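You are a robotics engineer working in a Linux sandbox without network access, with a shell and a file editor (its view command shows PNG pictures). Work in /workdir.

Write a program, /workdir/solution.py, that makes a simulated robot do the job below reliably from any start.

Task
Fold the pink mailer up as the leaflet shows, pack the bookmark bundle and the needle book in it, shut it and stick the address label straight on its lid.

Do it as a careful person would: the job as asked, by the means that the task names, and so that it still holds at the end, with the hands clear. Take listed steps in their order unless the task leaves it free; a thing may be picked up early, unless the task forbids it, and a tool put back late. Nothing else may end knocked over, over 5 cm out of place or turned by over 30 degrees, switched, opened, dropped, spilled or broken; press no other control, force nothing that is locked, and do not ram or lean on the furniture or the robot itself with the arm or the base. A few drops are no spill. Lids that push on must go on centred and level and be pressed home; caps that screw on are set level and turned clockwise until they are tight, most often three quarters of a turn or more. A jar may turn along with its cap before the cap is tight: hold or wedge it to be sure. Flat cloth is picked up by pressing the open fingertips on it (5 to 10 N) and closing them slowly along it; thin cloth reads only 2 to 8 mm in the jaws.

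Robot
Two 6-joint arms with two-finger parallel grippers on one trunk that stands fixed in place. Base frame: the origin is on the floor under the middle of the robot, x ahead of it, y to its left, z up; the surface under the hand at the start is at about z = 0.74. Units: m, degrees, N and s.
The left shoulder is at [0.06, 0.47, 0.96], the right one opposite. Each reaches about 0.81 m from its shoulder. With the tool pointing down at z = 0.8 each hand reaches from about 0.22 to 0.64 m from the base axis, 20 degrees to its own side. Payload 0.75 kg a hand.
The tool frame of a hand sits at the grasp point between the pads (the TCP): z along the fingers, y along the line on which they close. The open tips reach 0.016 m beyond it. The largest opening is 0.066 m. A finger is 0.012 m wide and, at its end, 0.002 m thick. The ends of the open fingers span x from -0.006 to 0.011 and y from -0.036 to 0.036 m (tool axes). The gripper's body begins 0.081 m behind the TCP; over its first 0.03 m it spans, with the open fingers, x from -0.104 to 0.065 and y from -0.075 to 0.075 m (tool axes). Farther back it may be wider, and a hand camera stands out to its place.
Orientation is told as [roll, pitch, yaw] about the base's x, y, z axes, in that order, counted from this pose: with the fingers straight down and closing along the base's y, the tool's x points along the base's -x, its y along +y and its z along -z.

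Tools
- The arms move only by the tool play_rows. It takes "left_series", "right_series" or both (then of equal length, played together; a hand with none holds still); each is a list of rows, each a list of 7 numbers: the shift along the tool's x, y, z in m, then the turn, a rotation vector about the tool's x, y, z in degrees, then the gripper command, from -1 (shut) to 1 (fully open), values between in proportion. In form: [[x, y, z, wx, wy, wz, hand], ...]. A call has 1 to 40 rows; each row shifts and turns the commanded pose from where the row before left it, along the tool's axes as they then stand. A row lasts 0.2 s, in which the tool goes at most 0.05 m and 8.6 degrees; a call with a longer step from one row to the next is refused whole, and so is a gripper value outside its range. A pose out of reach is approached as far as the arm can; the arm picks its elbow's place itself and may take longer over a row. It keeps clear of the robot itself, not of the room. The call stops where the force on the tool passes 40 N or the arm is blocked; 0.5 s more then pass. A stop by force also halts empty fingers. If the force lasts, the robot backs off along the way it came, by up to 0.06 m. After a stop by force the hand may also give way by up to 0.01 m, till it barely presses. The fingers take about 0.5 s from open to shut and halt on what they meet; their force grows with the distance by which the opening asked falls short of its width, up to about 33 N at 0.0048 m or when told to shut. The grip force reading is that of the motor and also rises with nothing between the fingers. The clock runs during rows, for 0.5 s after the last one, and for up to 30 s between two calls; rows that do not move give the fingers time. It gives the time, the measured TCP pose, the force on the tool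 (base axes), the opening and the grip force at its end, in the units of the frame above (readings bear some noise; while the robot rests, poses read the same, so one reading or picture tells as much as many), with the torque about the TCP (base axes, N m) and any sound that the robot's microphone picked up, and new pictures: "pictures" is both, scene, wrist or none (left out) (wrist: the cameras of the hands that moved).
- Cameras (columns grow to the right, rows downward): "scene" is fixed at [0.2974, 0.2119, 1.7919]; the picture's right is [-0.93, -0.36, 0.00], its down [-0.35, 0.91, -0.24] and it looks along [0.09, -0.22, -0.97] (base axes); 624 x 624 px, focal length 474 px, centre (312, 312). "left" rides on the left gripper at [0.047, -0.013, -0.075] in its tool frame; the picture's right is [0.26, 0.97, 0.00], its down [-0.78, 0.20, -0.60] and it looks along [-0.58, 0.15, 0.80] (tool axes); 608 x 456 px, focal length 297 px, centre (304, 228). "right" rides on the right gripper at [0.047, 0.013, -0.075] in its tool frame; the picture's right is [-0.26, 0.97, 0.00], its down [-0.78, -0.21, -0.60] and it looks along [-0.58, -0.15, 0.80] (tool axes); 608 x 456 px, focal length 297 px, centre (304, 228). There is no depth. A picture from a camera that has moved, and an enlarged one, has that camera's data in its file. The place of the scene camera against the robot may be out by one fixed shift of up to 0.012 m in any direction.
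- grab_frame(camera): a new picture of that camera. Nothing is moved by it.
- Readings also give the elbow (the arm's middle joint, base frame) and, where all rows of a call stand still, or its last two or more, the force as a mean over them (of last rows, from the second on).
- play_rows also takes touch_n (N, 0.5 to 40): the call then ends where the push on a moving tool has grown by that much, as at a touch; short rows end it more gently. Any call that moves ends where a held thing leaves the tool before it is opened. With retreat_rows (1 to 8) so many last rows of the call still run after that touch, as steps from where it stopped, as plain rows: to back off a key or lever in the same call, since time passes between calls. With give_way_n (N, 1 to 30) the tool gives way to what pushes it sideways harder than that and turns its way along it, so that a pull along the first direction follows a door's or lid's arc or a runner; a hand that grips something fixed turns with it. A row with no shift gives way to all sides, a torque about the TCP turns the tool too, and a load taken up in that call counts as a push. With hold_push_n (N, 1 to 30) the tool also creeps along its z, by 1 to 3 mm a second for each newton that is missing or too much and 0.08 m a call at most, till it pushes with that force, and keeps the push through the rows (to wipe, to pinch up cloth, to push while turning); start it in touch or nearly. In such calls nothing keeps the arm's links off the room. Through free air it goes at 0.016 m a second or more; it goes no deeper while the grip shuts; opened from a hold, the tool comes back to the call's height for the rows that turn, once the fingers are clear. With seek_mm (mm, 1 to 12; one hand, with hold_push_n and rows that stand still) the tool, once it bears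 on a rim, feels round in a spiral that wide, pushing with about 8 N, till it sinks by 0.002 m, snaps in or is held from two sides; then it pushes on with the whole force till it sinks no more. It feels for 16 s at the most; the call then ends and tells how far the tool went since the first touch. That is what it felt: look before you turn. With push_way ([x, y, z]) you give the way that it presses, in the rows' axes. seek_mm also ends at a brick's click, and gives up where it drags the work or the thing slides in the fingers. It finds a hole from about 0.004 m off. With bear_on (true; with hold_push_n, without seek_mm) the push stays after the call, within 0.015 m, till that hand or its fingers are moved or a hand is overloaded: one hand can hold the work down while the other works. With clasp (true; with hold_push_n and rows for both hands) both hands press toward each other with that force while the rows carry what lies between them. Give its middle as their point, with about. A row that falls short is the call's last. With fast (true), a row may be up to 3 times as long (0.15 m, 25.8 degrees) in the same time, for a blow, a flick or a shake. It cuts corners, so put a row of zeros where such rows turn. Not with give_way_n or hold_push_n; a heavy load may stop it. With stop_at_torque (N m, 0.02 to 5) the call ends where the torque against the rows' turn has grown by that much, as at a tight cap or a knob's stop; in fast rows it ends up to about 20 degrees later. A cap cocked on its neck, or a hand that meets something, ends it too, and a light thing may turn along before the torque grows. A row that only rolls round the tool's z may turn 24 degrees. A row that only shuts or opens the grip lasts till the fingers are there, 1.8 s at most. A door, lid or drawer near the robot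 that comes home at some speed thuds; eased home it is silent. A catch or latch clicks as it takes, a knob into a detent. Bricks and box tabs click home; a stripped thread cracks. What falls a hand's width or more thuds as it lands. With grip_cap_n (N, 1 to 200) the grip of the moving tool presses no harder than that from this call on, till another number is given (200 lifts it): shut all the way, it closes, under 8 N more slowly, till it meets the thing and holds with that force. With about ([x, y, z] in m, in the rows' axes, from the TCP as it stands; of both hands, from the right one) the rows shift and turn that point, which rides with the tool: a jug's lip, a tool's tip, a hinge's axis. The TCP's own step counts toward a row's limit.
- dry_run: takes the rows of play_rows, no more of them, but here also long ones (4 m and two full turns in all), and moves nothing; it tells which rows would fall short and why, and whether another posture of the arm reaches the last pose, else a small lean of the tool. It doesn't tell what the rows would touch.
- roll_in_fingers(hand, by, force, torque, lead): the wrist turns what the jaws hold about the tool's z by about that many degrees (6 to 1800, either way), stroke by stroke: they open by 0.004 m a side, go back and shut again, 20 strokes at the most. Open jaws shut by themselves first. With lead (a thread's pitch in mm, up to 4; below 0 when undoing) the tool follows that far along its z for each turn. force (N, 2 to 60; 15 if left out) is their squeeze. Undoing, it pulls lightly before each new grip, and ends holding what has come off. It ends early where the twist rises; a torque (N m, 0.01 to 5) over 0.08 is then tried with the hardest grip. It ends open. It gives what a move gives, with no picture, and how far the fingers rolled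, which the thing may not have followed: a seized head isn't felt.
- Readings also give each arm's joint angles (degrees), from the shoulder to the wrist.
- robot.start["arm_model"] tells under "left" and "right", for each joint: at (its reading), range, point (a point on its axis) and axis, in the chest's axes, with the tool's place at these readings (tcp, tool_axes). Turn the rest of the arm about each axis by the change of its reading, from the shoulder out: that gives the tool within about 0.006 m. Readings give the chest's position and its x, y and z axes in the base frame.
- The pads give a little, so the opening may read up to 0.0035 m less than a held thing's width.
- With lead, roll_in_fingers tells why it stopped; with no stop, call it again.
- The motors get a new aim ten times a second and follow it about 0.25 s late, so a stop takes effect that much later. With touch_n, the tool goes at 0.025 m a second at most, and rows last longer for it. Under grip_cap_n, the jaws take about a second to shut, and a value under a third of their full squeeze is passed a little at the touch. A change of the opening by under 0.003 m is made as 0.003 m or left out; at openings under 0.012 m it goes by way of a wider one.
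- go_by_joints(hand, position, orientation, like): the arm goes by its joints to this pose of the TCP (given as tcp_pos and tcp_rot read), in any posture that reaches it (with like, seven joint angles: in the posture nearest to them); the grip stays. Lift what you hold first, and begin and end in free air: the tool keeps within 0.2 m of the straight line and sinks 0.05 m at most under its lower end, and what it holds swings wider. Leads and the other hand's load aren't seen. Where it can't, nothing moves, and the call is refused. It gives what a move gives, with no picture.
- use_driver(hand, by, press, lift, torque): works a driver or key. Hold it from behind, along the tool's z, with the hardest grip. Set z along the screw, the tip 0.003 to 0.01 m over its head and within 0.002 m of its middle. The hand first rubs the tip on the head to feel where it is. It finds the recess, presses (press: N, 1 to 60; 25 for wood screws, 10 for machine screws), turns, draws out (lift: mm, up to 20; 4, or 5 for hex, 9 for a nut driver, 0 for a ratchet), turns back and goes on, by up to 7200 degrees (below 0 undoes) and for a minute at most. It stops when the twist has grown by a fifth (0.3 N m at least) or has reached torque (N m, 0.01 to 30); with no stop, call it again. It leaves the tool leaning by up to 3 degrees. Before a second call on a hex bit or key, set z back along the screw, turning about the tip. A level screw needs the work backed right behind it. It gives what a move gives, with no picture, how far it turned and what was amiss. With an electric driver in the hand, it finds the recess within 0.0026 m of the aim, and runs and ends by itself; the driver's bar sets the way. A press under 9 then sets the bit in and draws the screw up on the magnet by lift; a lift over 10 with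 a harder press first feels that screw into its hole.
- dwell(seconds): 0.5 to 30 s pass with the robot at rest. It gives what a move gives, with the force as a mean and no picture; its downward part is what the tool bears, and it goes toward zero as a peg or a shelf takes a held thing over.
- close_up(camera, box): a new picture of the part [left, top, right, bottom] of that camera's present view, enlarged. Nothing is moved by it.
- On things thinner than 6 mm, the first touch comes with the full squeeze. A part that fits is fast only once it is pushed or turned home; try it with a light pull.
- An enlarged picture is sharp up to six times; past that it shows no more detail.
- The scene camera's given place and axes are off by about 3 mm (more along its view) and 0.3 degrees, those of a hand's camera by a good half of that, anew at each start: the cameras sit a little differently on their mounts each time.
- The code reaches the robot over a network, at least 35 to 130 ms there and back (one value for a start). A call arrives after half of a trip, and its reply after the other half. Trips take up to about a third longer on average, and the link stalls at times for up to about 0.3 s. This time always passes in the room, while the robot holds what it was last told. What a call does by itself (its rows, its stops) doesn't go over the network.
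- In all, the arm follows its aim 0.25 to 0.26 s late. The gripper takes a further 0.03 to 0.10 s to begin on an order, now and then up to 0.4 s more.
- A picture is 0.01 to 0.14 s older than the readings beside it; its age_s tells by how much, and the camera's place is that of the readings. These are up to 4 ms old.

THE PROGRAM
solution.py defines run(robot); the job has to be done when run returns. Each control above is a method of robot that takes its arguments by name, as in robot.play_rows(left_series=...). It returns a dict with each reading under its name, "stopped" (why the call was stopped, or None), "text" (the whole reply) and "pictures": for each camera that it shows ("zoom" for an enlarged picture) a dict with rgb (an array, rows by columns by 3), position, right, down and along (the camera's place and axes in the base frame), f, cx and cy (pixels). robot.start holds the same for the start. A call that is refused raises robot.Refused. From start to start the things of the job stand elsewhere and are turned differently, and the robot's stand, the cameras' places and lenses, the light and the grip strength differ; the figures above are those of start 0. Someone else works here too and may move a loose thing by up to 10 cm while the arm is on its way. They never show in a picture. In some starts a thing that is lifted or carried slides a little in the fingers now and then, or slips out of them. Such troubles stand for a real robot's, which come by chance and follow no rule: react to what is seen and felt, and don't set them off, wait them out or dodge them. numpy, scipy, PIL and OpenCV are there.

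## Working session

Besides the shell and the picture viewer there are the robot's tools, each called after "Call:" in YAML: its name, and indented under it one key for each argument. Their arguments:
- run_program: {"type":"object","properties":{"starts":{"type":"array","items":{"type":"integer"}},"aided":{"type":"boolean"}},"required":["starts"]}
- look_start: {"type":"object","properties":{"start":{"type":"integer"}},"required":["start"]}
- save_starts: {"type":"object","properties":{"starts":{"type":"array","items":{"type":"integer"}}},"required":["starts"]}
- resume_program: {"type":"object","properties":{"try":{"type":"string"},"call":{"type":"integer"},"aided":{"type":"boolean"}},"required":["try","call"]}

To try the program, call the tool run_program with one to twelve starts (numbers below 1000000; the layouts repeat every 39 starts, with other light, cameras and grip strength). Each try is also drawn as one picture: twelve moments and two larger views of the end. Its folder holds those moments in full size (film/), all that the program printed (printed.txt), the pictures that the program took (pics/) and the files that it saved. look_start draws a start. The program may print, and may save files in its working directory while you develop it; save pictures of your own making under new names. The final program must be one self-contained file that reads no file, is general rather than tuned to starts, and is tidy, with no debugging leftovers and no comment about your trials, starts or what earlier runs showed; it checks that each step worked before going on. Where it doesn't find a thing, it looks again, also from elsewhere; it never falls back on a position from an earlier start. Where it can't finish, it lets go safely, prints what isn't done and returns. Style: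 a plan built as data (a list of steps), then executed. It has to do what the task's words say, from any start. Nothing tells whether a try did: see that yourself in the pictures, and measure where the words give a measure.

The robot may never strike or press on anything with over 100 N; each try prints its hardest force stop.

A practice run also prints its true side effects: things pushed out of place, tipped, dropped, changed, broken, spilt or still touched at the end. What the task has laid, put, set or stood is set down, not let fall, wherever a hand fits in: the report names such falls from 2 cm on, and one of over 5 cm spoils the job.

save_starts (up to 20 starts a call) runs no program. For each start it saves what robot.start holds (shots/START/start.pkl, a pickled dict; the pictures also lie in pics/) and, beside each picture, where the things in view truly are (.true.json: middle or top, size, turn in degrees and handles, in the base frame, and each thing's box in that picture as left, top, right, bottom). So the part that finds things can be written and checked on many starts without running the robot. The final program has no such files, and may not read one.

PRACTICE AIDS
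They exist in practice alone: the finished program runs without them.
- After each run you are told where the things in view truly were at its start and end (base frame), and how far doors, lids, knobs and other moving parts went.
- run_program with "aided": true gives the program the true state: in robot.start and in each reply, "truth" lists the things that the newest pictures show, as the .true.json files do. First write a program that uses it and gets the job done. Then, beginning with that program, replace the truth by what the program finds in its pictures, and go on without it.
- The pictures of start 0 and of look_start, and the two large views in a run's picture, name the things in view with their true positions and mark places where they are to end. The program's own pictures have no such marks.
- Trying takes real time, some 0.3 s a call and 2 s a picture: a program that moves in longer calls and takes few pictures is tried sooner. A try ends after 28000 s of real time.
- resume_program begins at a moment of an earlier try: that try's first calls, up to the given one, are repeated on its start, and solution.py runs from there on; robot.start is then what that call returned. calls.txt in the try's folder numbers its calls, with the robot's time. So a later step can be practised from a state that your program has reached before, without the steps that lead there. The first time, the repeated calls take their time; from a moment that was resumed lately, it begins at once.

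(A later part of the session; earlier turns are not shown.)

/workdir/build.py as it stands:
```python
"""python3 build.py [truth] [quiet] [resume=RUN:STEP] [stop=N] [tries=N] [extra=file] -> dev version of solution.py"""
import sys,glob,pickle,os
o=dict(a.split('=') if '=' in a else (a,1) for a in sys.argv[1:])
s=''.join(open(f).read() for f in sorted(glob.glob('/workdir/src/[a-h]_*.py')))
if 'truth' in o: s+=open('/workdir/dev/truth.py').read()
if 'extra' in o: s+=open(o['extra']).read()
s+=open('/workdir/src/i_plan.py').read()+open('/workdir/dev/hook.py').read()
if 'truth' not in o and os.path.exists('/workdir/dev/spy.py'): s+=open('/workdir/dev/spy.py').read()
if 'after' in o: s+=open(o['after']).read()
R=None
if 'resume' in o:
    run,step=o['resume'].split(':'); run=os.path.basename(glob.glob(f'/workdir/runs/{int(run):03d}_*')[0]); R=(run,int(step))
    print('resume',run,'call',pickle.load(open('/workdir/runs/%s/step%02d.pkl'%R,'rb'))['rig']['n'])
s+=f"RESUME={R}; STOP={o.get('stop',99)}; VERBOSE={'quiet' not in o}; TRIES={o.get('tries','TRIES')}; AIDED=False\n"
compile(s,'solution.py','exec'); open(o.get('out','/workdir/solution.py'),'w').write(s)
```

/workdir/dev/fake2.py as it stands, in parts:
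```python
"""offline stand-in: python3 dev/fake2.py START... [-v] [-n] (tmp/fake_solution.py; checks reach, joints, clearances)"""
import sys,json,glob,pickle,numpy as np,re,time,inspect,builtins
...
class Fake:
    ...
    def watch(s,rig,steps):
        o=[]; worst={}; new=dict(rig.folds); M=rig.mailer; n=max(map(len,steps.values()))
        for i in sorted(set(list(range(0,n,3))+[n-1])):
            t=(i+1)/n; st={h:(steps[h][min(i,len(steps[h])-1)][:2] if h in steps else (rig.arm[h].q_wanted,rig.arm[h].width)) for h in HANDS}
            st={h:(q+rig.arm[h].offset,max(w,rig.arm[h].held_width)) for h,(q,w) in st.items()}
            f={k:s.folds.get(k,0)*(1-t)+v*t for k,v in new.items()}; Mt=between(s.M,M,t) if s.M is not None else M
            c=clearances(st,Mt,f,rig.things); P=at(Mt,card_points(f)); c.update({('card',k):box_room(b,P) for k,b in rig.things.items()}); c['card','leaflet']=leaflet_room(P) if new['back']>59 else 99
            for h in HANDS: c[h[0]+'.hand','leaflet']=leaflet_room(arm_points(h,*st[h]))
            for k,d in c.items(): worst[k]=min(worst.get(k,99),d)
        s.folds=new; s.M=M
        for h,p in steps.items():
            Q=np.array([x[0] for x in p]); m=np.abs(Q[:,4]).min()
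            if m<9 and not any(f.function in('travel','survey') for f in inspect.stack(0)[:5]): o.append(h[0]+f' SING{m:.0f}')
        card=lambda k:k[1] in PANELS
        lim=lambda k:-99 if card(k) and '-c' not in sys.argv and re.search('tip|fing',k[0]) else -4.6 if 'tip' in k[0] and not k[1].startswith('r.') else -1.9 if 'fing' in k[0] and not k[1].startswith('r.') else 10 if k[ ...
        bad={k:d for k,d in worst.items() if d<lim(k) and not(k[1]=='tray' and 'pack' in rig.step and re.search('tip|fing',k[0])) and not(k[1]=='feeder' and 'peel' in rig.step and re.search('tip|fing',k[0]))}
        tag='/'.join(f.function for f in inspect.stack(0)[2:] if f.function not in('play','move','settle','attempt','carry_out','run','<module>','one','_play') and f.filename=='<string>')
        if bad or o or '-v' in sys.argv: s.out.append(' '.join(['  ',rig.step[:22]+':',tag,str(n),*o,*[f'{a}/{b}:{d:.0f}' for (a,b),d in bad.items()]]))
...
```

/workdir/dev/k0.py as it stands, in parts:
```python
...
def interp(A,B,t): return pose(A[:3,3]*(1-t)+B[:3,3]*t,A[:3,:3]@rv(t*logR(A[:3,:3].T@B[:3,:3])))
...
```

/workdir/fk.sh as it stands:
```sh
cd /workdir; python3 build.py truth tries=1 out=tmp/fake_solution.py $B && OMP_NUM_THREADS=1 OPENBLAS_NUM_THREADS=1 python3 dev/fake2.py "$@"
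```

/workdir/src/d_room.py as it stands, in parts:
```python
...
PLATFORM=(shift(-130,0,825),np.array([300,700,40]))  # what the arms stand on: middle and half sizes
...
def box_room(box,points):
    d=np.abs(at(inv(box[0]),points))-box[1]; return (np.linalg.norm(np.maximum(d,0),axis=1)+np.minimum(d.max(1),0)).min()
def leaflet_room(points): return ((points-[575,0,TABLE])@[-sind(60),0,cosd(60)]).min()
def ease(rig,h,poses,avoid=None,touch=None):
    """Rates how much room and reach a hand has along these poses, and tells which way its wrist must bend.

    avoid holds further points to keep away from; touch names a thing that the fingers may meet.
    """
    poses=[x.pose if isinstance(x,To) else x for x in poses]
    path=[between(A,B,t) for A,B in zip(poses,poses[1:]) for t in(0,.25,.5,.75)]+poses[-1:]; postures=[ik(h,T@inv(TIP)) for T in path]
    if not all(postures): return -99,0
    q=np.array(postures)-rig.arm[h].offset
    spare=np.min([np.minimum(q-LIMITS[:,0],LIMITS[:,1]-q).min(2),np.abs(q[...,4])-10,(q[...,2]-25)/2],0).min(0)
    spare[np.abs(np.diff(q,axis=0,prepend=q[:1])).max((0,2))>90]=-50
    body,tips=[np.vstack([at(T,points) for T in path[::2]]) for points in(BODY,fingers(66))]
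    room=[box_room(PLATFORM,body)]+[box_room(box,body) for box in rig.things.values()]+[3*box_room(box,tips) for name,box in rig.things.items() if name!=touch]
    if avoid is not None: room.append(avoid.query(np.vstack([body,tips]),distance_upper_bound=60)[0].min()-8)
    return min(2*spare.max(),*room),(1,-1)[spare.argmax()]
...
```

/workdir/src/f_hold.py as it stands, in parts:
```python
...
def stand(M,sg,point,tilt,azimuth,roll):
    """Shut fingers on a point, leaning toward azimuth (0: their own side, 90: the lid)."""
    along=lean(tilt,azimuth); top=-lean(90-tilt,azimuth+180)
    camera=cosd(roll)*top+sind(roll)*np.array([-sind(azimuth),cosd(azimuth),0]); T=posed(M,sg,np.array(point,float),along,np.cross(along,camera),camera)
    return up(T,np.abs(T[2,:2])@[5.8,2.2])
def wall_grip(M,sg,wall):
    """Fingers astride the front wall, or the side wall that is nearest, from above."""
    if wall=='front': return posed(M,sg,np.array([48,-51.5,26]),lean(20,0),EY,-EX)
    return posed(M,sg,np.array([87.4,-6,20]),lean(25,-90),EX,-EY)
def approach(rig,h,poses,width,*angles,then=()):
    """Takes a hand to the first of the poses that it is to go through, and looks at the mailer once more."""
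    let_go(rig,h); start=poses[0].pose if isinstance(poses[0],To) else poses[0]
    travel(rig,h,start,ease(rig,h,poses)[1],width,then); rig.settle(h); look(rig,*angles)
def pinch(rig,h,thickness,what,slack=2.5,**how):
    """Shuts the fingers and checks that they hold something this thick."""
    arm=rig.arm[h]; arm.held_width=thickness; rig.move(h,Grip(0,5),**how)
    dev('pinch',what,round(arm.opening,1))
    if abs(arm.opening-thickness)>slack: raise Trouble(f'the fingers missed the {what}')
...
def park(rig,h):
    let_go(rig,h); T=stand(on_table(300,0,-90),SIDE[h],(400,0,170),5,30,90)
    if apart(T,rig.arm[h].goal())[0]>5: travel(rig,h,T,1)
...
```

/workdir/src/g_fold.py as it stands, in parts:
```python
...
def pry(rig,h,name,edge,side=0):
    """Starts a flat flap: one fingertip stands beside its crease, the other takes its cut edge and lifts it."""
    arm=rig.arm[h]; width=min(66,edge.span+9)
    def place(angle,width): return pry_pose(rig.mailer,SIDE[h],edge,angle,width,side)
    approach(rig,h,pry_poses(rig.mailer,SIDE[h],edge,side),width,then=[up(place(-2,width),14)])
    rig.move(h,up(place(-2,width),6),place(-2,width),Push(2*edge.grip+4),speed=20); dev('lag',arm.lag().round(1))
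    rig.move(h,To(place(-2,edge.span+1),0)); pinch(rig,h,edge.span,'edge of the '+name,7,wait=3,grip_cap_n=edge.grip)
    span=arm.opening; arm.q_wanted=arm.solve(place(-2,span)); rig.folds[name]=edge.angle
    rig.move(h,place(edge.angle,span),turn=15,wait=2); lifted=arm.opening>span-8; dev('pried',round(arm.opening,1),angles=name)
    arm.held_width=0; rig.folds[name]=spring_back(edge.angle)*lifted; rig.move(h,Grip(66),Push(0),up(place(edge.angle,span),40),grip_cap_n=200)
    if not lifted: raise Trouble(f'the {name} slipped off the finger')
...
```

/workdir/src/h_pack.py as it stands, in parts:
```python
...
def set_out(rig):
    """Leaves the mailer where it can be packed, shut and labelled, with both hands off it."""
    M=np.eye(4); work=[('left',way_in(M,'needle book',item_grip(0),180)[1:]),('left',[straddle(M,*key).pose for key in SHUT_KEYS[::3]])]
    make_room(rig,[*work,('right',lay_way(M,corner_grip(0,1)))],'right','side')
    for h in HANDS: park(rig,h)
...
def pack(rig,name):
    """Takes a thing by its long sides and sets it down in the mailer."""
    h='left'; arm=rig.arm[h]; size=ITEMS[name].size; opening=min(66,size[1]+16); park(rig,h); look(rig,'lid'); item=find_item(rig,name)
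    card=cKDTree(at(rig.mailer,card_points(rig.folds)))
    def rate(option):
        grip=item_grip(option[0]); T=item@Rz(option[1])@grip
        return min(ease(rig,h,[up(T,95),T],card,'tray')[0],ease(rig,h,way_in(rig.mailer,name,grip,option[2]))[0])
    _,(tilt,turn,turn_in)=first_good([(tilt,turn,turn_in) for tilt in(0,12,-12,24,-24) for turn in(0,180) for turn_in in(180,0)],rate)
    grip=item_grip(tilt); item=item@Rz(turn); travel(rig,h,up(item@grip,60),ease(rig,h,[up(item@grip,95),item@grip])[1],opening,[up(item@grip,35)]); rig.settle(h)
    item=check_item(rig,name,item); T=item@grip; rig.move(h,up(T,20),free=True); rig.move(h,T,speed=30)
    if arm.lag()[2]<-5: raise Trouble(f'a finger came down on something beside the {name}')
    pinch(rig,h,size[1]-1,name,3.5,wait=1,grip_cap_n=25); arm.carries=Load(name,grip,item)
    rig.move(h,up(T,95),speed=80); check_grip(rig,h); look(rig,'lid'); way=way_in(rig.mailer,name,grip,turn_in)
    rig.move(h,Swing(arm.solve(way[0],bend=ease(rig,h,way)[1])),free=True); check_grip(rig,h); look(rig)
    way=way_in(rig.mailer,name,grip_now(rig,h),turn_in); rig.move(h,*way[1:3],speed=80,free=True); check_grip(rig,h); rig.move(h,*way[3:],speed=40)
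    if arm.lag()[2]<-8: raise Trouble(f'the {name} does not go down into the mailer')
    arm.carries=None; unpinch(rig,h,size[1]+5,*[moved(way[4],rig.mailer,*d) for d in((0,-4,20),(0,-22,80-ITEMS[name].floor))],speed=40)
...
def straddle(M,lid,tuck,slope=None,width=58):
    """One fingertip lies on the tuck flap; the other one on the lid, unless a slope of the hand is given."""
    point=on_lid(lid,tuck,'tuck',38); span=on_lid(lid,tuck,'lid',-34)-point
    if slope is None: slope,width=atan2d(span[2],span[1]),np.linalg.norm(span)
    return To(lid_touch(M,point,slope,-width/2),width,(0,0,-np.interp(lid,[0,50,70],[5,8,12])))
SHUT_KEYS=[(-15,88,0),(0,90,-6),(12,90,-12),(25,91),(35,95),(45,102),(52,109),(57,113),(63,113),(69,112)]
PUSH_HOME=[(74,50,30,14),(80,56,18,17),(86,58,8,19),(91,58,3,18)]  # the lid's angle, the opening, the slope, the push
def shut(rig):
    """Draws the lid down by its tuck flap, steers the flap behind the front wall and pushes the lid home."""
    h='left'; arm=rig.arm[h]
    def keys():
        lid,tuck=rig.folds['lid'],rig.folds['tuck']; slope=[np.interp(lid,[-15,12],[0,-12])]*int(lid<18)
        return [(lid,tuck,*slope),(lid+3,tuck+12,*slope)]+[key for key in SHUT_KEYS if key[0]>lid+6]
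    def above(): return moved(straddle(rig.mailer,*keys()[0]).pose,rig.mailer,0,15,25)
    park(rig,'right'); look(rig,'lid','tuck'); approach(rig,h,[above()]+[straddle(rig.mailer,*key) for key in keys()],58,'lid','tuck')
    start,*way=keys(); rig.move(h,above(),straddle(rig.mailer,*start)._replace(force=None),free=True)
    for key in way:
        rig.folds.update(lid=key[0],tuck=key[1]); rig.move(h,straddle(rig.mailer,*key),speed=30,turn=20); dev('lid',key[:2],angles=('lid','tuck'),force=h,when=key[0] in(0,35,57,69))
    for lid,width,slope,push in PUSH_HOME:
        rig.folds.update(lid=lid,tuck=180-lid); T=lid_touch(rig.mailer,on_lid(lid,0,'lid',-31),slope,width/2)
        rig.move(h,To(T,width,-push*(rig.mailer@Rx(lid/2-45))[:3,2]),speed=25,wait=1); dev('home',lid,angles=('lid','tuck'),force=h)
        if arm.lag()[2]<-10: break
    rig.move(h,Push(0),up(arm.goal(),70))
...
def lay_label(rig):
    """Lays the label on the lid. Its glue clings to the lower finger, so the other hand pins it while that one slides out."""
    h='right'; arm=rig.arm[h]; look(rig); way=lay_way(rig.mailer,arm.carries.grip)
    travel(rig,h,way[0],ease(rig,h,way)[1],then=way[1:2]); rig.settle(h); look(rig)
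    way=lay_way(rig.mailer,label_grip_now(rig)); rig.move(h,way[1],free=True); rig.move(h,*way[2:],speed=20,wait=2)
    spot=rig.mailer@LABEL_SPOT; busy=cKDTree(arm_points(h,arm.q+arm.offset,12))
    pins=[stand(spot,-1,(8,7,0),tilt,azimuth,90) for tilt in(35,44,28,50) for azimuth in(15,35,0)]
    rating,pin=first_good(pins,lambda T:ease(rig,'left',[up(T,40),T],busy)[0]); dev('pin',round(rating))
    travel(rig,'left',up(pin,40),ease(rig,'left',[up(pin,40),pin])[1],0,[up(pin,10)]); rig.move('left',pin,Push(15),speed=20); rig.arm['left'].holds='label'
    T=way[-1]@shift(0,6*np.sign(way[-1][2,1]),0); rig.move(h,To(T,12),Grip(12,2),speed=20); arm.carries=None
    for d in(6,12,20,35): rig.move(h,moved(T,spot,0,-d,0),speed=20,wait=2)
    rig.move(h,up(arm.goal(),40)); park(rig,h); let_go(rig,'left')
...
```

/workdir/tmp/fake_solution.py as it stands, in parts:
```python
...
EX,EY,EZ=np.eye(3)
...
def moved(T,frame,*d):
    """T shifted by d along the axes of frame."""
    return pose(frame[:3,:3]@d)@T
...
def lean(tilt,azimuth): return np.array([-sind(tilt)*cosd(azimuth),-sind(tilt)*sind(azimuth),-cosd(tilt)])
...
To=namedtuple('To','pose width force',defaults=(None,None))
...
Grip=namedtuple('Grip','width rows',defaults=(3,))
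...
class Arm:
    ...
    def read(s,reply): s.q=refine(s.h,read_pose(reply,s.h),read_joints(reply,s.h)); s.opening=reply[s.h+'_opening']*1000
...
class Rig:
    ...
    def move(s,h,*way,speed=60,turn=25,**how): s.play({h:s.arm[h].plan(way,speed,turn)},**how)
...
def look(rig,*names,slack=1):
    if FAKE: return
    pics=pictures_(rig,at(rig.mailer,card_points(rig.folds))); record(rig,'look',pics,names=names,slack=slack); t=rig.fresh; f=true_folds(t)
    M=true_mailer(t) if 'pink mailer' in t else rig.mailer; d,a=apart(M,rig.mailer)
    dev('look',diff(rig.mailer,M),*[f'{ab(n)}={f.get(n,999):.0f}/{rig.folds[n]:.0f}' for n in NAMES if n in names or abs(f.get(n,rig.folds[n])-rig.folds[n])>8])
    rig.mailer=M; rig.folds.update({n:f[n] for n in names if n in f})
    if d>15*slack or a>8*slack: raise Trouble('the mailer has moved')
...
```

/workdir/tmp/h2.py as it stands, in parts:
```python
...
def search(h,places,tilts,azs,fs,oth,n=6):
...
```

View /workdir/runs/072_start10/film.png

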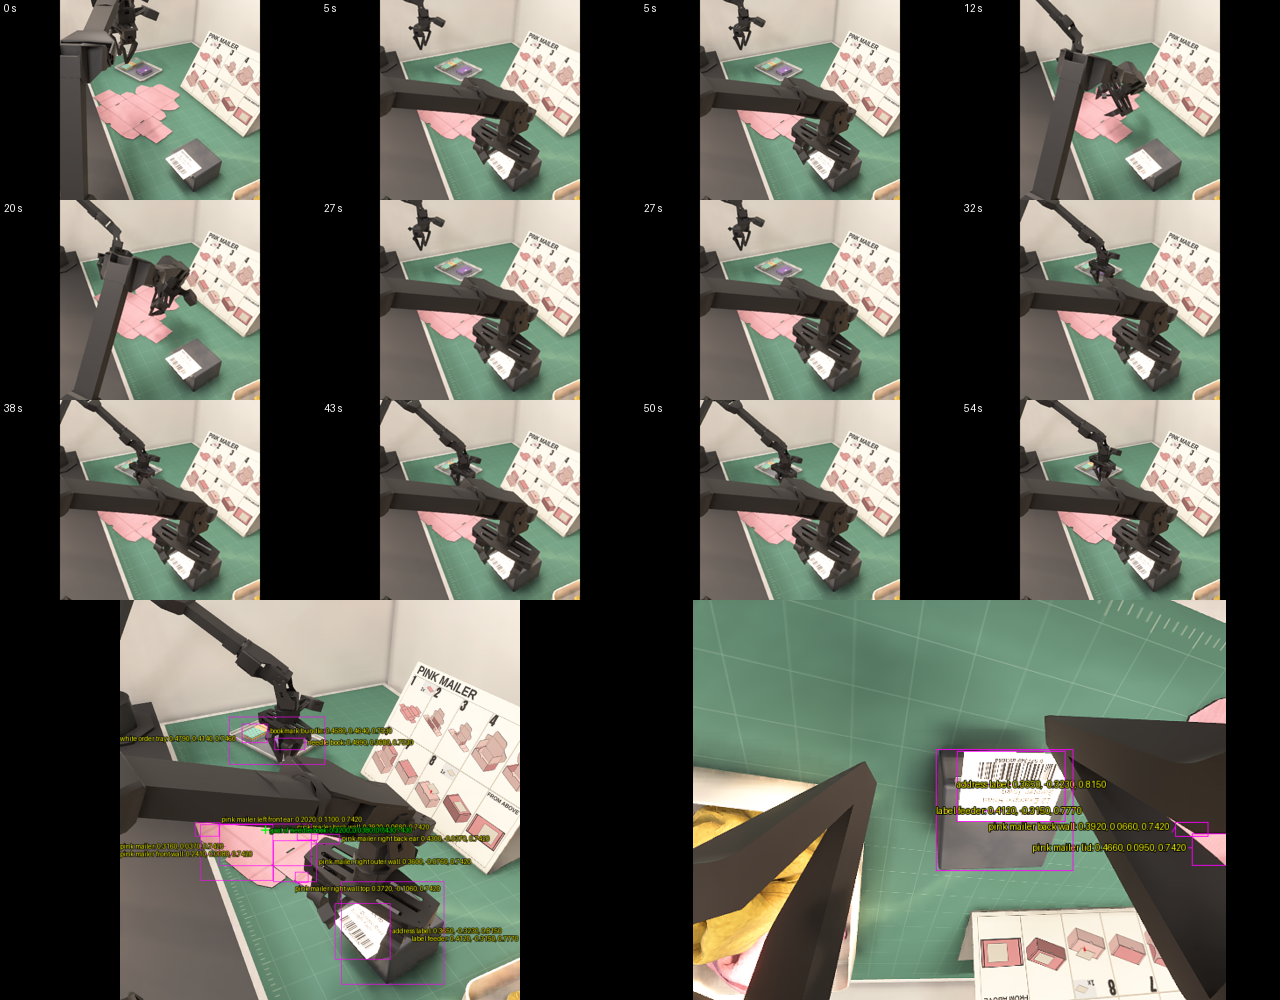

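```bash
cd /workdir; pkill -f fake2.py; python3 - <<'E'
def sub(p,a,b):
    s=open(p).read(); assert a in s,(p,a); open(p,'w').write(s.replace(a,b))
sub('src/g_fold.py',"rig.move(h,To(place(-2,edge.span+1),0)); pinch(rig,h,edge.span,'edge of the '+name,7,wait=3,grip_cap_n=edge.grip)","pinch(rig,h,edge.span,'edge of the '+name,To(place(-2,edge.span+1),0),slack=7,wait=3,grip_cap_n=edge.grip)")
sub('src/f_hold.py',"def pinch(rig,h,thickness,what,slack=2.5,**how):","def pinch(rig,h,thickness,what,*way,slack=2.5,**how):")
sub('src/f_hold.py',"rig.move(h,Grip(0,5),**how)","rig.move(h,*way,Grip(0,5),**how)")
sub('src/h_pack.py',"name,3.5,wait=1","name,slack=3.5,wait=1")
sub('src/f_hold.py',"lean(25,-90),EX,-EY)","lean(30,-90),EX,EY)")
sub('src/d_room.py',"room=[box_room(PLATFORM,body)]+","room=[box_room(PLATFORM,body),leaflet_room(body)+25]+")
sub('src/h_pack.py',"""('left',[straddle(M,*key).pose for key in SHUT_KEYS[::3]])]""","""('left',shut_poses(M,rig.folds)[::3])]""")
sub('src/h_pack.py',"""def shut(rig):
""",'''def shut_keys(folds):
    """The keys that are still to go from where the lid and its tuck flap stand."""
    lid,tuck=folds['lid'],folds['tuck']; slope=[np.interp(lid,[-15,12],[0,-12])]*int(lid<18)
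    return [(lid,tuck,*slope),(lid+3,tuck+12,*slope)]+[key for key in SHUT_KEYS if key[0]>lid+6]
def shut_poses(M,folds):
    poses=[straddle(M,*key).pose for key in shut_keys(folds)]; return [moved(poses[0],M,0,12,22),*poses]
def shut(rig):
''')
s=open('src/h_pack.py').read(); a=s.index("    def keys():\n"); b=s.index("    for key in way:")
s=s[:a]+"""    park(rig,'right'); look(rig,'lid','tuck'); approach(rig,h,shut_poses(rig.mailer,rig.folds),58,'lid','tuck')
    rig.move(h,*shut_poses(rig.mailer,rig.folds)[:2],free=True)
"""+s[b:].replace("for key in way:","for key in shut_keys(rig.folds)[1:]:")
open('src/h_pack.py','w').write(s)
sub('src/h_pack.py',"pins=[stand(spot,-1,(8,7,0),tilt,azimuth,90) for tilt in(35,44,28,50) for azimuth in(15,35,0)]","pins=[stand(spot,-1,(8,7,0),tilt,azimuth,roll) for roll in(90,-90,0) for tilt in(35,44,28,50) for azimuth in(15,35,0)]")
sub('dev/fake2.py',"        tag='/'.join","        bad={k:d for k,d in bad.items() if not(k[1] in('lid','tuck','L wing','R wing') and re.search('back wall|back ear',rig.step))}\n        tag='/'.join")
E
sh fk.sh 0 2 3 24; python3 build.py truth tries=2
```

```text
0: sim 860s real 33s
   raise the front wall: push_wall/overfold/fold_front 2 l.D405/lid:-1 l.D405/L wing:-1
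   raise the front wall: push_wall/overfold/fold_front 1 l.D405/lid:-1 l.D405/L wing:-1
   roll the right side in: roll_side 3 l.rail/r.rail:8
   roll the right side in: roll_side 2 l.rail/r.rail:-3
   roll the right side in: roll_side 4 l.rail/r.rail:-2
   roll the right side in: roll_side 3 l.rail/r.rail:4
2: sim 860s real 34s
  raise the front wall: tight way right -4
   raise the front wall: push_wall/overfold/fold_front 2 l.D405/lid:-1 l.D405/L wing:-2
   raise the front wall: push_wall/overfold/fold_front 1 l.D405/lid:-1 l.D405/L wing:-3
   roll the right side in: roll_side 3 l.rail/r.rail:8
   roll the right side in: roll_side 2 l.rail/r.rail:-3
   roll the right side in: roll_side 4 l.rail/r.rail:-2
   roll the right side in: roll_side 3 l.rail/r.rail:4
3: sim 859s real 34s
   raise the front wall: push_wall/overfold/fold_front 2 l.D405/lid:-1 l.D405/L wing:-1
   raise the front wall: push_wall/overfold/fold_front 1 l.D405/lid:-1 l.D405/L wing:-1
   fold the left back ear: travel/approach/fold_ear 34 l.cam/tray:2
   fold the left back ear: approach/fold_ear 2 l.cam/tray:2
   fold the left back ear: fold_ear 15 l.cam/tray:2
   roll the right side in: roll_side 3 l.rail/r.rail:8
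   roll the right side in: roll_side 2 l.rail/r.rail:-3
   roll the right side in: roll_side 4 l.rail/r.rail:-2
   roll the right side in: roll_side 3 l.rail/r.rail:4
24: sim 856s real 33s
   raise the front wall: push_wall/overfold/fold_front 2 l.D405/lid:-1 l.D405/L wing:-2
   raise the front wall: push_wall/overfold/fold_front 1 l.D405/lid:-1 l.D405/L wing:-3
  fold the left front ea: tight way right -2
   roll the right side in: roll_side 3 l.rail/r.rail:8
   roll the right side in: roll_side 2 l.rail/r.rail:-3
   roll the right side in: roll_side 4 l.rail/r.rail:-2
   roll the right side in: roll_side 3 l.rail/r.rail:4
```

```bash
cd /workdir; sed -i 's/lean(30,-90),EX,EY)/lean(28,-90)-.05*EX,EX,EY)/' src/f_hold.py; python3 build.py truth tries=2; (nohup sh fk.sh > tmp/fk_all.txt 2>&1 &)
```

```text
(no output)
```

Call:
run_program:
  starts: [24,3,10]
  aided: true

```text
start 24: the program ran to its end; ended at 536 s after 330 calls; force stops 1, the hardest at 40 N; side effects: none; picture: runs/073_start24/film.png
truly, at the start (base frame, m): pink mailer middle [0.38, 0.101, 0.741], turned -79.0 degrees; bookmark bundle middle [0.538, 0.422, 0.753], turned -84.0 degrees; pink mailer inside top [0.384, 0.102, 0.743], turned -79.0 degrees; needle book middle [0.433, 0.414, 0.753], turned -90.0 degrees; address label middle [0.429, -0.276, 0.815], turned -107.0 degrees; pink mailer right front ear middle [0.322, -0.022, 0.741], turned to -0.0 degrees (shut 90.0, open 0.0); pink mailer right outer wall middle [0.402, -0.017, 0.741], turned to -0.0 degrees (shut 90.0, open 0.0); pink mailer front wall middle [0.301, 0.086, 0.741], turned to 0.0 degrees (shut 90.0, open 0.0); pink mailer right wall top middle [0.409, -0.05, 0.741], turned to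 -0.0 degrees (shut 90.0, open 0.0); pink mailer right inner wall middle [0.414, -0.081, 0.741], turned to -0.0 degrees (shut 90.0, open 0.0); white order tray middle [0.483, 0.418, 0.746], turned -86.0 degrees; pink mailer left lid wing middle [0.519, 0.23, 0.741], turned to 0.0 degrees (shut 90.0, open 0.0); pink mailer left back ear middle [0.437, 0.224, 0.741], turned to 0.0 degrees (shut 90.0, open 0.0); pink mailer left inner wall middle [0.345, 0.283, 0.741], turned to -0.0 degrees (shut 90.0, open 0.0); pink mailer right back ear middle [0.479, 0.008, 0.741], turned to 0.0 degrees (shut 90.0, open 0.0); pink mailer left wall top middle [0.351, 0.252, 0.741], turned to -0.0 degrees (shut 90.0, open 0.0)
truly, at the end (base frame, m): pink mailer middle [0.315, 0.051, 0.742], turned -83.0 degrees; bookmark bundle middle [0.538, 0.422, 0.753], turned -84.0 degrees; pink mailer inside top [0.319, 0.052, 0.743], turned -83.0 degrees; needle book middle [0.433, 0.414, 0.753], turned -90.0 degrees; address label middle [0.429, -0.276, 0.815], turned -107.0 degrees; pink mailer left wall top middle [0.303, 0.138, 0.801], turned to 82.2 degrees (shut 90.0, open 0.0); pink mailer left inner wall middle [0.304, 0.134, 0.773], turned to 97.1 degrees (shut 90.0, open 0.0); pink mailer left outer wall middle [0.303, 0.142, 0.771], turned to 89.6 degrees (shut 90.0, open 0.0); pink mailer left front ear middle [0.274, 0.134, 0.77], turned to 89.4 degrees (shut 90.0, open 0.0); pink mailer left back ear middle [0.333, 0.142, 0.77], turned to 89.4 degrees (shut 90.0, open 0.0); pink mailer left lid wing middle [0.38, 0.161, 0.844], turned to 11.0 degrees (shut 90.0, open 0.0); pink mailer right front ear middle [0.295, -0.034, 0.77], turned to 103.8 degrees (shut 90.0, open 0.0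); pink mailer right lid wing middle [0.41, -0.038, 0.841], turned to -0.6 degrees (shut 90.0, open 0.0); pink mailer right back ear middle [0.358, -0.038, 0.77], turned to 71.7 degrees (shut 90.0, open 0.0); pink mailer front wall middle [0.263, 0.045, 0.771], turned to 88.2 degrees (shut 90.0, open 0.0); pink mailer right outer wall middle [0.33, -0.068, 0.742], turned to -0.1 degrees (shut 90.0, open 0.0)
truly, parts that move: pink mailer right front ear turns from 90 (shut) to 0 (open) degrees: -0 at the start, -51.6 to 172 on the way, 103.8 at the end; pink mailer right outer wall turns from 90 (shut) to 0 (open) degrees: -0 at the start, -5.3 to 1.8 on the way, -0.1 at the end; pink mailer front wall turns from 90 (shut) to 0 (open) degrees: 0 at the start, 0 to 152.9 on the way, 88.2 at the end; pink mailer right wall top turns from 90 (shut) to 0 (open) degrees: -0 at the start, -0 to 0.6 on the way, 0.5 at the end; pink mailer right inner wall turns from 90 (shut) to 0 (open) degrees: -0 at the start, -0 to -0 on the way, -0 at the end; pink mailer left lid wing turns from 90 (shut) to 0 (open) degrees: 0 at the start, 0 to 28.7 on the way, 11 at the end; pink mailer left back ear turns from 90 (shut) to 0 (open) degrees: 0 at the start, -52.2 to 162.4 on the way, 89.4 at the end; pink mailer left inner wall turns from 90 (shut) to 0 (open) degrees: -0 at the start, -0 to 110.6 on the way, 97.1 at the end
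Trouble: a hand was stopped.
Trouble: the mailer has moved.
While drawing back: a hand was stopped.
Trouble: the mailer has moved.
Trouble: the mailer has moved.
FAILED 8 fold the right back ear in
calls 330 sim 536 real 465

start 3: the program ran to its end; ended at 154 s after 99 calls; force stops 0; side effects: order box is still touched; picture: runs/073_start3/film.png
truly, at the start (base frame, m): pink mailer middle [0.345, -0.04, 0.741], turned -106.0 degrees; bookmark bundle middle [0.514, 0.212, 0.753], turned 163.0 degrees; pink mailer inside top [0.349, -0.041, 0.743], turned -106.0 degrees; needle book middle [0.548, 0.311, 0.753], turned 157.0 degrees; address label middle [0.432, -0.42, 0.815], turned -82.0 degrees; pink mailer left front ear middle [0.299, 0.087, 0.741], turned to -0.0 degrees (shut 90.0, open 0.0); pink mailer right front ear middle [0.239, -0.124, 0.741], turned to -0.0 degrees (shut 90.0, open 0.0); pink mailer left outer wall middle [0.379, 0.076, 0.741], turned to -0.0 degrees (shut 90.0, open 0.0); pink mailer front wall middle [0.268, -0.018, 0.741], turned to 0.0 degrees (shut 90.0, open 0.0); pink mailer right outer wall middle [0.312, -0.156, 0.741], turned to -0.0 degrees (shut 90.0, open 0.0); pink mailer left wall top middle [0.388, 0.107, 0.741], turned to -0.0 degrees (shut 90.0, open 0.0); pink mailer left inner wall middle [0.397, 0.138, 0.741], turned to -0.0 degrees (shut 90.0, open 0.0); pink mailer right wall top middle [0.303, -0.188, 0.741], turned to -0.0 degrees (shut 90.0, open 0.0); pink mailer right inner wall middle [0.294, -0.218, 0.741], turned to -0.0 degrees (shut 90.0, open 0.0); pink mailer right back ear middle [0.391, -0.168, 0.741], turned to 0.0 degrees (shut 90.0, open 0.0); pink mailer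 back wall middle [0.423, -0.063, 0.741], turned to -0.0 degrees (shut 90.0, open 0.0)
truly, at the end (base frame, m): pink mailer middle [0.345, -0.046, 0.741], turned -103.0 degrees; bookmark bundle middle [0.514, 0.212, 0.753], turned 163.0 degrees; pink mailer inside top [0.349, -0.047, 0.743], turned -103.0 degrees; needle book middle [0.548, 0.311, 0.753], turned 157.0 degrees; address label middle [0.432, -0.42, 0.815], turned -82.0 degrees; pink mailer back wall middle [0.401, -0.059, 0.77], turned to 77.5 degrees (shut 90.0, open 0.0); pink mailer right lid wing middle [0.415, -0.165, 0.839], turned to 14.8 degrees (shut 90.0, open 0.0); pink mailer front wall middle [0.266, -0.028, 0.742], turned to 0.3 degrees (shut 90.0, open 0.0); pink mailer right back ear middle [0.381, -0.166, 0.768], turned to -11.5 degrees (shut 90.0, open 0.0); pink mailer left outer wall middle [0.371, 0.072, 0.742], turned to 0.3 degrees (shut 90.0, open 0.0); pink mailer left back ear middle [0.425, 0.049, 0.769], turned to -0.3 degrees (shut 90.0, open 0.0); pink mailer lid middle [0.441, -0.068, 0.836], turned to -30.6 degrees (shut 90.0, open 0.0); pink mailer right inner wall middle [0.304, -0.227, 0.742], turned to -0.0 degrees (shut 90.0, open 0.0); pink mailer right wall top middle [0.311, -0.196, 0.742], turned to -0.0 degrees (shut 90.0, open 0.0); pink mailer right outer wall middle [0.318, -0.164, 0.742], turned to 0.0 degrees (shut 90.0, open 0.0); pink mailer left front ear middle [0.291, 0.079, 0.742], turned to 0.0 degrees (shut 90.0, open 0.0)
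truly, parts that move: pink mailer left front ear turns from 90 (shut) to 0 (open) degrees: -0 at the start, -0 to 0.1 on the way, 0 at the end; pink mailer right front ear turns from 90 (shut) to 0 (open) degrees: -0 at the start, -0 to -0 on the way, 0 at the end; pink mailer left outer wall turns from 90 (shut) to 0 (open) degrees: -0 at the start, -0 to 0.3 on the way, 0.3 at the end; pink mailer front wall turns from 90 (shut) to 0 (open) degrees: 0 at the start, 0 to 0.3 on the way, 0.3 at the end; pink mailer right outer wall turns from 90 (shut) to 0 (open) degrees: -0 at the start, -0 to 0.1 on the way, 0 at the end; pink mailer left wall top turns from 90 (shut) to 0 (open) degrees: -0 at the start, -0 to -0 on the way, 0 at the end; pink mailer left inner wall turns from 90 (shut) to 0 (open) degrees: -0 at the start, -0 to -0 on the way, -0 at the end; pink mailer right wall top turns from 90 (shut) to 0 (open) degrees: -0 at the start, -0 to -0 on the way, -0 at the end
Trouble: the R wing slipped off the finger.
FAILED 1 raise the back wall
calls 99 sim 154 real 134

start 10: the program ran to its end; ended at 60 s after 54 calls; force stops 0; side effects: none; picture: runs/073_start10/film.png
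truly, at the start (base frame, m): pink mailer middle [0.313, 0.062, 0.741], turned -68.0 degrees; bookmark bundle middle [0.458, 0.464, 0.753], turned 25.0 degrees; pink mailer inside top [0.316, 0.064, 0.743], turned -68.0 degrees; needle book middle [0.499, 0.368, 0.753], turned 19.0 degrees; address label middle [0.365, -0.323, 0.815], turned -80.0 degrees; white order tray middle [0.479, 0.414, 0.746], turned 23.0 degrees; pink mailer left lid wing middle [0.425, 0.215, 0.741], turned to 0.0 degrees (shut 90.0, open 0.0); pink mailer right front ear middle [0.279, -0.069, 0.741], turned to -0.0 degrees (shut 90.0, open 0.0); pink mailer left back ear middle [0.346, 0.194, 0.741], turned to 0.0 degrees (shut 90.0, open 0.0); pink mailer right outer wall middle [0.357, -0.05, 0.741], turned to -0.0 degrees (shut 90.0, open 0.0); pink mailer right wall top middle [0.369, -0.08, 0.741], turned to -0.0 degrees (shut 90.0, open 0.0); pink mailer front wall middle [0.238, 0.033, 0.741], turned to 0.0 degrees (shut 90.0, open 0.0); pink mailer right inner wall middle [0.381, -0.11, 0.741], turned to -0.0 degrees (shut 90.0, open 0.0); pink mailer left inner wall middle [0.244, 0.235, 0.741], turned to -0.0 degrees (shut 90.0, open 0.0); pink mailer left wall top middle [0.256, 0.205, 0.741], turned to -0.0 degrees (shut 90.0, open 0.0); pink mailer right back ear middle [0.427, -0.01, 0.741], turned to 0.0 degrees (shut 90.0, open 0.0)
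truly, at the end (base frame, m): pink mailer middle [0.321, 0.051, 0.742], turned -70.0 degrees; bookmark bundle middle [0.458, 0.464, 0.753], turned 25.0 degrees; needle book middle [0.499, 0.368, 0.753], turned 19.0 degrees; address label middle [0.365, -0.323, 0.815], turned -80.0 degrees; pink mailer left lid wing middle [0.438, 0.201, 0.745], turned to 8.8 degrees (shut 90.0, open 0.0); pink mailer lid middle [0.472, 0.106, 0.741], turned to 0.0 degrees (shut 90.0, open 0.0); pink mailer tuck flap middle [0.543, 0.131, 0.742], turned to 0.5 degrees (shut 90.0, open 0.0); pink mailer back wall middle [0.398, 0.079, 0.742], turned to -0.0 degrees (shut 90.0, open 0.0); label feeder middle [0.412, -0.315, 0.777], turned -80.0 degrees; white order tray middle [0.479, 0.414, 0.746], turned 23.0 degrees; pink mailer right back ear middle [0.433, -0.025, 0.742], turned to -0.0 degrees (shut 90.0, open 0.0); pink mailer left front ear middle [0.209, 0.128, 0.742], turned to 0.2 degrees (shut 90.0, open 0.0); pink mailer front wall middle [0.245, 0.024, 0.742], turned to 0.0 degrees (shut 90.0, open 0.0); pink mailer right outer wall middle [0.362, -0.062, 0.742], turned to -0.0 degrees (shut 90.0, open 0.0); pink mailer right wall top middle [0.373, -0.093, 0.742], turned to 0.0 degrees (shut 90.0, open 0.0); pink mailer right front ear middle [0.284, -0.079, 0.742], turned to 0.0 degrees (shut 90.0, open 0.0)
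truly, parts that move: pink mailer left lid wing turns from 90 (shut) to 0 (open) degrees: 0 at the start, 0 to 26.6 on the way, 8.8 at the end; pink mailer right front ear turns from 90 (shut) to 0 (open) degrees: -0 at the start, -0 to -0 on the way, 0 at the end; pink mailer left back ear turns from 90 (shut) to 0 (open) degrees: 0 at the start, 0 to 0 on the way, 0 at the end; pink mailer right outer wall turns from 90 (shut) to 0 (open) degrees: -0 at the start, -0 to -0 on the way, -0 at the end; pink mailer right wall top turns from 90 (shut) to 0 (open) degrees: -0 at the start, -0 to -0 on the way, 0 at the end; pink mailer front wall turns from 90 (shut) to 0 (open) degrees: 0 at the start, 0 to 0 on the way, 0 at the end; pink mailer right inner wall turns from 90 (shut) to 0 (open) degrees: -0 at the start, -0 to -0 on the way, -0 at the end; pink mailer left inner wall turns from 90 (shut) to 0 (open) degrees: -0 at the start, -0 to -0 on the way, -0 at the end
Trouble: the L wing slipped off the finger.
Trouble: the L wing slipped off the finger.
FAILED 1 raise the back wall
calls 54 sim 60 real 47
```

```bash
cd /workdir; cut -c1-110 runs/073_start24/log.txt | grep -v ' push ' | sed -n '4,200p'
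```

```text
22 26 == 1 raise the back wall
25 26 look (1.3,-1.7,-0.2) back=-0/0 lid=999/0
25 26 place 20 [385.  30.] -90
25 26 plan left 16 7 16 15 ((10, -5, 3), 35, -30, 0)
25 26 place 20 [385.  50.] -90
25 26 plan right -99 -99 16 0 ((0, 12, 3), 15, -15, 30)
30 31 look (0.0,0.0,-0.0)
31 34 lag [ 0.9 -1.4 -0.6]
32 36 pinch edge of the L wing 53.6
34 39 pried 52.2 LW=29
41 54 look (0.4,2.0,-1.0)
45 56 look (0.8,-1.2,-0.0)
57 70 look (-0.3,-2.0,1.0) back=57/60 lid=1/0
59 74 pinch back wall 2.4
66 84 look (-8.0,-6.0,-3.0) back=51/57 lid=1/1
76 98 overfolded back=148
83 138 look (-3.7,-6.2,4.0) back=88/85 lid=-32/-30
83 138 == 2 raise the front wall
86 138 look (0.0,0.0,-0.0) front=0/0
93 152 look (1.0,-0.0,-0.0)
94 155 lag [-1.3 -0.3 -0.2]
95 157 pinch edge of the L front ear 54.9
97 160 pried 52.5 LFE=35
104 183 look (1.0,-0.0,-0.0)
108 186 look (1.0,-0.0,-0.0)
112 194 pinch front ear 2.1
114 195 lift 10 2.1 front=8 lag[-1  0  1] F[ 0 -6 -1]
116 196 lift 25 2.4 front=18 lag[-2  3  1] F[ 3  0 -2]
118 198 lift 45 2.4 front=40 lag[-2  1  0] F[  3   3 -11]
120 201 lift 70 2.1 front=67 lag[ 0 -3  2] F[  5   2 -17]
122 203 lift 92 2.1 front=89 lag[  0 -10   2] F[ 1 -9  1]
127 209 look (2.0,2.0,-3.0) front=43/45
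133 220 look (0.0,0.0,-0.0)
137 222 look (0.0,0.0,-0.0)
142 225 look (0.0,0.0,-0.0)
151 241 stop: stopped in row 3 (left hand): the held thing left the tool; the commanded pose is now the 
156 245 overfolded front=153
163 283 look (-0.3,10.0,-5.0) front=86/85 lid=-31/-32
163 283 == 3 fold the left front ear in
166 283 look (0.0,0.0,-0.0)
166 283 place 20 [370.  30.] -90
173 294 look (2.1,-0.7,-0.0)
175 298 pinch front wall 2.1
179 300 look (-2.0,6.0,-1.0)
186 314 look (0.0,0.0,0.0)
190 316 look (0.0,0.0,0.0)
195 322 look (0.0,0.0,0.0) front=90/86
200 335 squeezed 11.2 LFE=163 lag[2 2 4] F[ 1  3 -8]
204 338 look (1.9,3.0,-2.0) LFE=95/94
204 338 == 4 fold the left back ear in
209 348 look (0.0,0.0,0.0) back=83/88
214 361 squeezed 11.9 LBE=162 lag[ 4 -4 -1] F[-5 -5  3]
218 364 look (0.0,0.0,0.0) LBE=96/94
218 364 == 5 raise the left side
223 371 look (0.1,-1.0,0.0)
224 373 lag [ 0.4 -0.1 -0.5]
225 375 pinch edge of the L inner 58.4
227 379 pried 57.0 LI=30
233 394 look (0.0,0.0,0.0)
235 400 hooked LO=82 lag[2 1 0] F[-5 -7  3]
239 402 look (1.0,0.1,0.0) LO=38/44 LI=12/14
239 402 == 6 roll the left side in and lock it
244 410 look (0.0,0.0,0.0)
247 416 roll LO=91 LT=43 LI=32 lag[ 3 -1  0] F[-8 -9  5]
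249 417 roll LO=91 LT=75 LI=31 lag[ 2 -2 -1] F[-8 -7  5]
251 419 roll LO=91 LT=91 LI=28 lag[ 0 -2  0] F[-6 -9  4]
253 420 roll LO=88 LT=92 LI=38 lag[-3 -1 -1] F[-6 -7  4]
255 422 roll LO=88 LT=91 LI=52 lag[-4  1 -1] F[-5 -8  3]
257 423 roll LO=88 LT=92 LI=56 lag[-5  1 -1] F[-8 -7  3]
259 424 shut 19.2 LO=90 LT=96 LI=64 lag[-3  1 -1] F[ 8  7 -1]
261 426 shut 13.6 LO=90 LT=75 LI=94 lag[-2  1 -3] F[7 6 3]
263 428 shut 8.4 LO=90 LT=70 LI=111 lag[ 1  0 -3] F[2 1 4]
264 430 heard: click
265 430 down 8.8 True LO=90 LT=80 LI=101 lag[  0  -1 -10] F[-15 -16  22]
271 437 look (-0.1,1.0,0.0) LO=90/90
271 437 == 7 fold the right front ear in
274 437 look (0.0,0.0,0.0)
274 437 place 20 [370. 110.] -90
281 454 look (0.0,0.0,0.0)
283 457 pinch side wall 8.8
287 460 look (8.0,-2.0,-2.0)
293 472 look (0.0,-1.0,-0.0) front=89/90
298 486 squeezed 13.6 RFE=162 lag[-2 -3  0] F[ 6 -2  4]
302 490 look (-3.1,3.9,2.0) RFE=94/94
302 490 == 8 fold the right back ear in
305 490 look (0.0,0.0,0.0)
311 502 look (0.0,0.0,0.0) back=89/83
316 515 squeezed 12.9 RBE=101 lag[26 83 -2] F[10 -4  5]
317 518 stop: stopped in row 13 (right hand): the force on the tool passed its limit at 40 N (the readin
317 518 TROUBLE a hand was stopped
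322 529 look (52.0,-58.0,5.0) RFE=172/94 RBE=112/94
322 529 TROUBLE the mailer has moved
323 532 stop: stopped in row 11 (right hand): the arm was blocked (hand on something outside); the comma
323 532 NOT DONE fold the right back ear in
326 532 look (9.7,-14.9,-0.0) RFE=172/94 RBE=126/112
326 532 TROUBLE the mailer has moved
330 536 look (-7.6,16.7,2.0) RFE=104/94 RBE=72/112
330 536 TROUBLE the mailer has moved
330 536 NOT DONE fold the right back ear in
330 536 == end
```

```bash
cd /workdir; cut -c1-110 runs/073_start3/log.txt | grep -v ' place ' ; grep -E 'pinch|pried|lag|left|right' runs/073_start10/log.txt;  grep ' push ' runs/073_start24/log.txt
```

```text
0 0 == 0 find the things
17 20 bad view left 0.37908047662497507
17 20 left [ 0.1  0.3 -0.4  0.1  1.7 -1.6 -0.3  0.3  1.4  0.2  0.   0. ]
17 20 right [ 0.7  0.4 -0.5 -1.3  0.2 -2.3 -1.7  1.5 -1.7  0.   0.   0. ]
22 27 == 1 raise the back wall
25 27 look (-0.2,0.6,-0.4) back=999/0 lid=999/0
25 27 plan left -99 -18 16 0 ((0, 12, 3), 15, -15, 30)
25 27 plan right 16 10 16 15 ((15, 0, 3), 25, 15, -30)
30 32 look (0.0,0.0,0.0)
31 35 lag [0.3 0.6 0.6]
32 37 pinch edge of the R wing 54.5
34 40 pried 38.9 RW=7
35 43 TROUBLE the R wing slipped off the finger
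38 43 look (-2.7,2.3,1.0) back=-0/0 lid=0/0
38 43 NOT DONE raise the back wall
41 43 look (0.0,0.0,-0.0) back=-0/-0 lid=0/0
41 43 plan left -99 -18 16 0 ((0, 12, 3), 15, -15, 30)
41 43 plan right 16 14 16 15 ((15, 0, 3), 25, 15, -30)
46 48 look (0.0,0.0,-0.0)
47 50 lag [ 0.  -0.   0.5]
48 52 pinch edge of the R wing 54.3
50 55 pried 51.0 RW=35
57 69 look (-4.1,-0.1,1.0)
61 71 look (0.0,0.0,-0.0)
64 75 push 0 0.9 lag[-1  1  1] F[ 4 -6  6]
65 76 push 0 2.1 lag[0 0 1] F[ 6 -7  4]
66 78 push 2 4.0 lag[-5 -4  2] F[ 9 -6  4]
67 80 push 15 5.9 lag[-2 -5  1] F[0 4 0]
68 82 push 30 4.8 lag[ 0 -5 -5] F[ 4 -3  4]
69 84 push 45 3.6 lag[ 1 -2 -5] F[ 2  3 -9]
70 86 push 60 2.0 lag[ 1 -1 -7] F[-3 11 -8]
73 86 look (0.7,-2.9,-1.0) back=61/60 lid=1/0
75 90 pinch back wall 2.4
82 100 look (-1.5,-20.6,-0.0) back=49/61 lid=1/1
83 101 push 61 -1.6 lag[0 3 0] F[ -3  12 -10]
84 103 push 80 -2.6 lag[0 2 2] F[-3 11 -8]
85 105 push 101 -3.0 lag[0 3 3] F[-4 10 -7]
86 107 push 119 -0.6 lag[ 0 -5  0] F[-6 12 -3]
87 108 push 130 3.3 lag[-1 -9  0] F[ 0  3 15]
88 110 push 141 4.0 lag[-1 -3  1] F[0 5 7]
89 112 push 150 7.0 lag[-1 -6 -3] F[ 4  2 15]
90 113 push 157 7.0 lag[ -1 -13  -5] F[ 3  4 19]
91 114 push 158 7.0 lag[ -2 -15  -4] F[-6 15 18]
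92 114 overfolded back=138
94 149 push 125 -3.0 lag[-2  5  7] F[-3  6  2]
95 152 push 91 -1.5 lag[-1 -3  2] F[ 4 -5  4]
99 154 look (1.9,-4.8,-3.0) back=78/85 lid=-31/-30 RBE=-12/-22 LBE=-0/-22
99 154 NOT DONE raise the back wall
99 154 == end
17 20 left [ 0.3  0.8 -1.  -0.2  2.3  0.4  0.8  0.7 -0.3  0.  -0.  -0. ]
17 20 right [-0.   0.4 -0.6  0.3  0.8 -1.7  0.8  0.5  4.2  0.   0.1  0.1]
25 27 plan left 16 23 16 0 ((15, 0, 3), 25, 15, -30)
25 27 plan right -99 -7 16 0 ((0, 12, 3), 15, -15, 30)
31 35 lag [ 0.7 -0.4  2.2]
32 38 pinch edge of the L wing 56.6
34 40 pried 40.7 LW=7
41 44 plan left 16 18 16 0 ((15, 0, 3), 25, 15, -30)
41 44 plan right -99 -4 16 0 ((0, 12, 3), 15, -15, 30)
47 51 lag [ 1.5 -1.7  2.4]
48 53 pinch edge of the L wing 54.9
50 56 pried 46.9 LW=27
48 60 push 0 -1.6 lag[ 0 -2 -2] F[-1 -2  5]
49 61 push 0 -2.4 lag[11 -8 -1] F[-10 -11  12]
50 63 push 2 0.7 lag[12 -8  3] F[-7 -8  8]
51 65 push 15 4.4 lag[ 4 -2  4] F[ 3  6 -2]
52 67 push 30 1.8 lag[ 2 -5 -7] F[-3 -4  4]
53 69 push 45 1.1 lag[ 2 -4 -5] F[-1  2 -5]
54 70 push 60 0.2 lag[ 2  0 -3] F[ 2 13 -9]
67 85 push 61 -2.2 lag[-2  5  3] F[ 6 15 -8]
68 87 push 80 -3.0 lag[0 6 4] F[ 3 14 -8]
69 89 push 101 -3.0 lag[0 5 5] F[ 3 12 -7]
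70 91 push 119 -3.0 lag[0 2 4] F[ 5 14 -7]
71 92 push 130 -2.2 lag[ 1 -3  1] F[ 2  1 10]
72 95 push 141 -2.4 lag[ 0 -2  2] F[-2  0 14]
73 96 push 150 2.6 lag[ 0 -6 -4] F[ 1  3 11]
74 98 push 157 7.0 lag[ 0 -6 -5] F[-1  2 18]
75 98 push 158 7.0 lag[ 0 -5 -5] F[ 4 15 18]
78 132 push 125 -3.0 lag[2 7 9] F[  3  10 -10]
79 135 push 91 -1.1 lag[ 3 -3  0] F[-3 -8  5]
144 229 push 63 -1.9 lag[ 3 -4  1] F[ -4  -2 -12]
145 231 push 77 -2.2 lag[ 1 -1  1] F[-2 -5 -7]
146 233 push 91 -1.8 lag[1 1 1] F[-5 -9  6]
147 234 push 105 -0.4 lag[-1  3  2] F[ -5 -12   6]
148 236 push 118 2.4 lag[-3  5  1] F[ -3 -13   8]
149 237 push 131 -2.4 lag[ 2 -2  7] F[-1 -9  7]
150 238 push 141 -3.0 lag[2 0 5] F[ -5 -10  11]
153 242 push 150 -3.0 lag[2 1 4] F[-3 -8 12]
154 244 push 154 -3.0 lag[1 1 4] F[-11 -14  19]
155 245 push 154.1 -3.0 lag[1 1 3] F[ -8 -12  16]
158 278 push 125 -3.0 lag[ 7 -5  9] F[ 3 -2  0]
159 281 push 91 -1.5 lag[0 3 3] F[ 5  7 -8]
```

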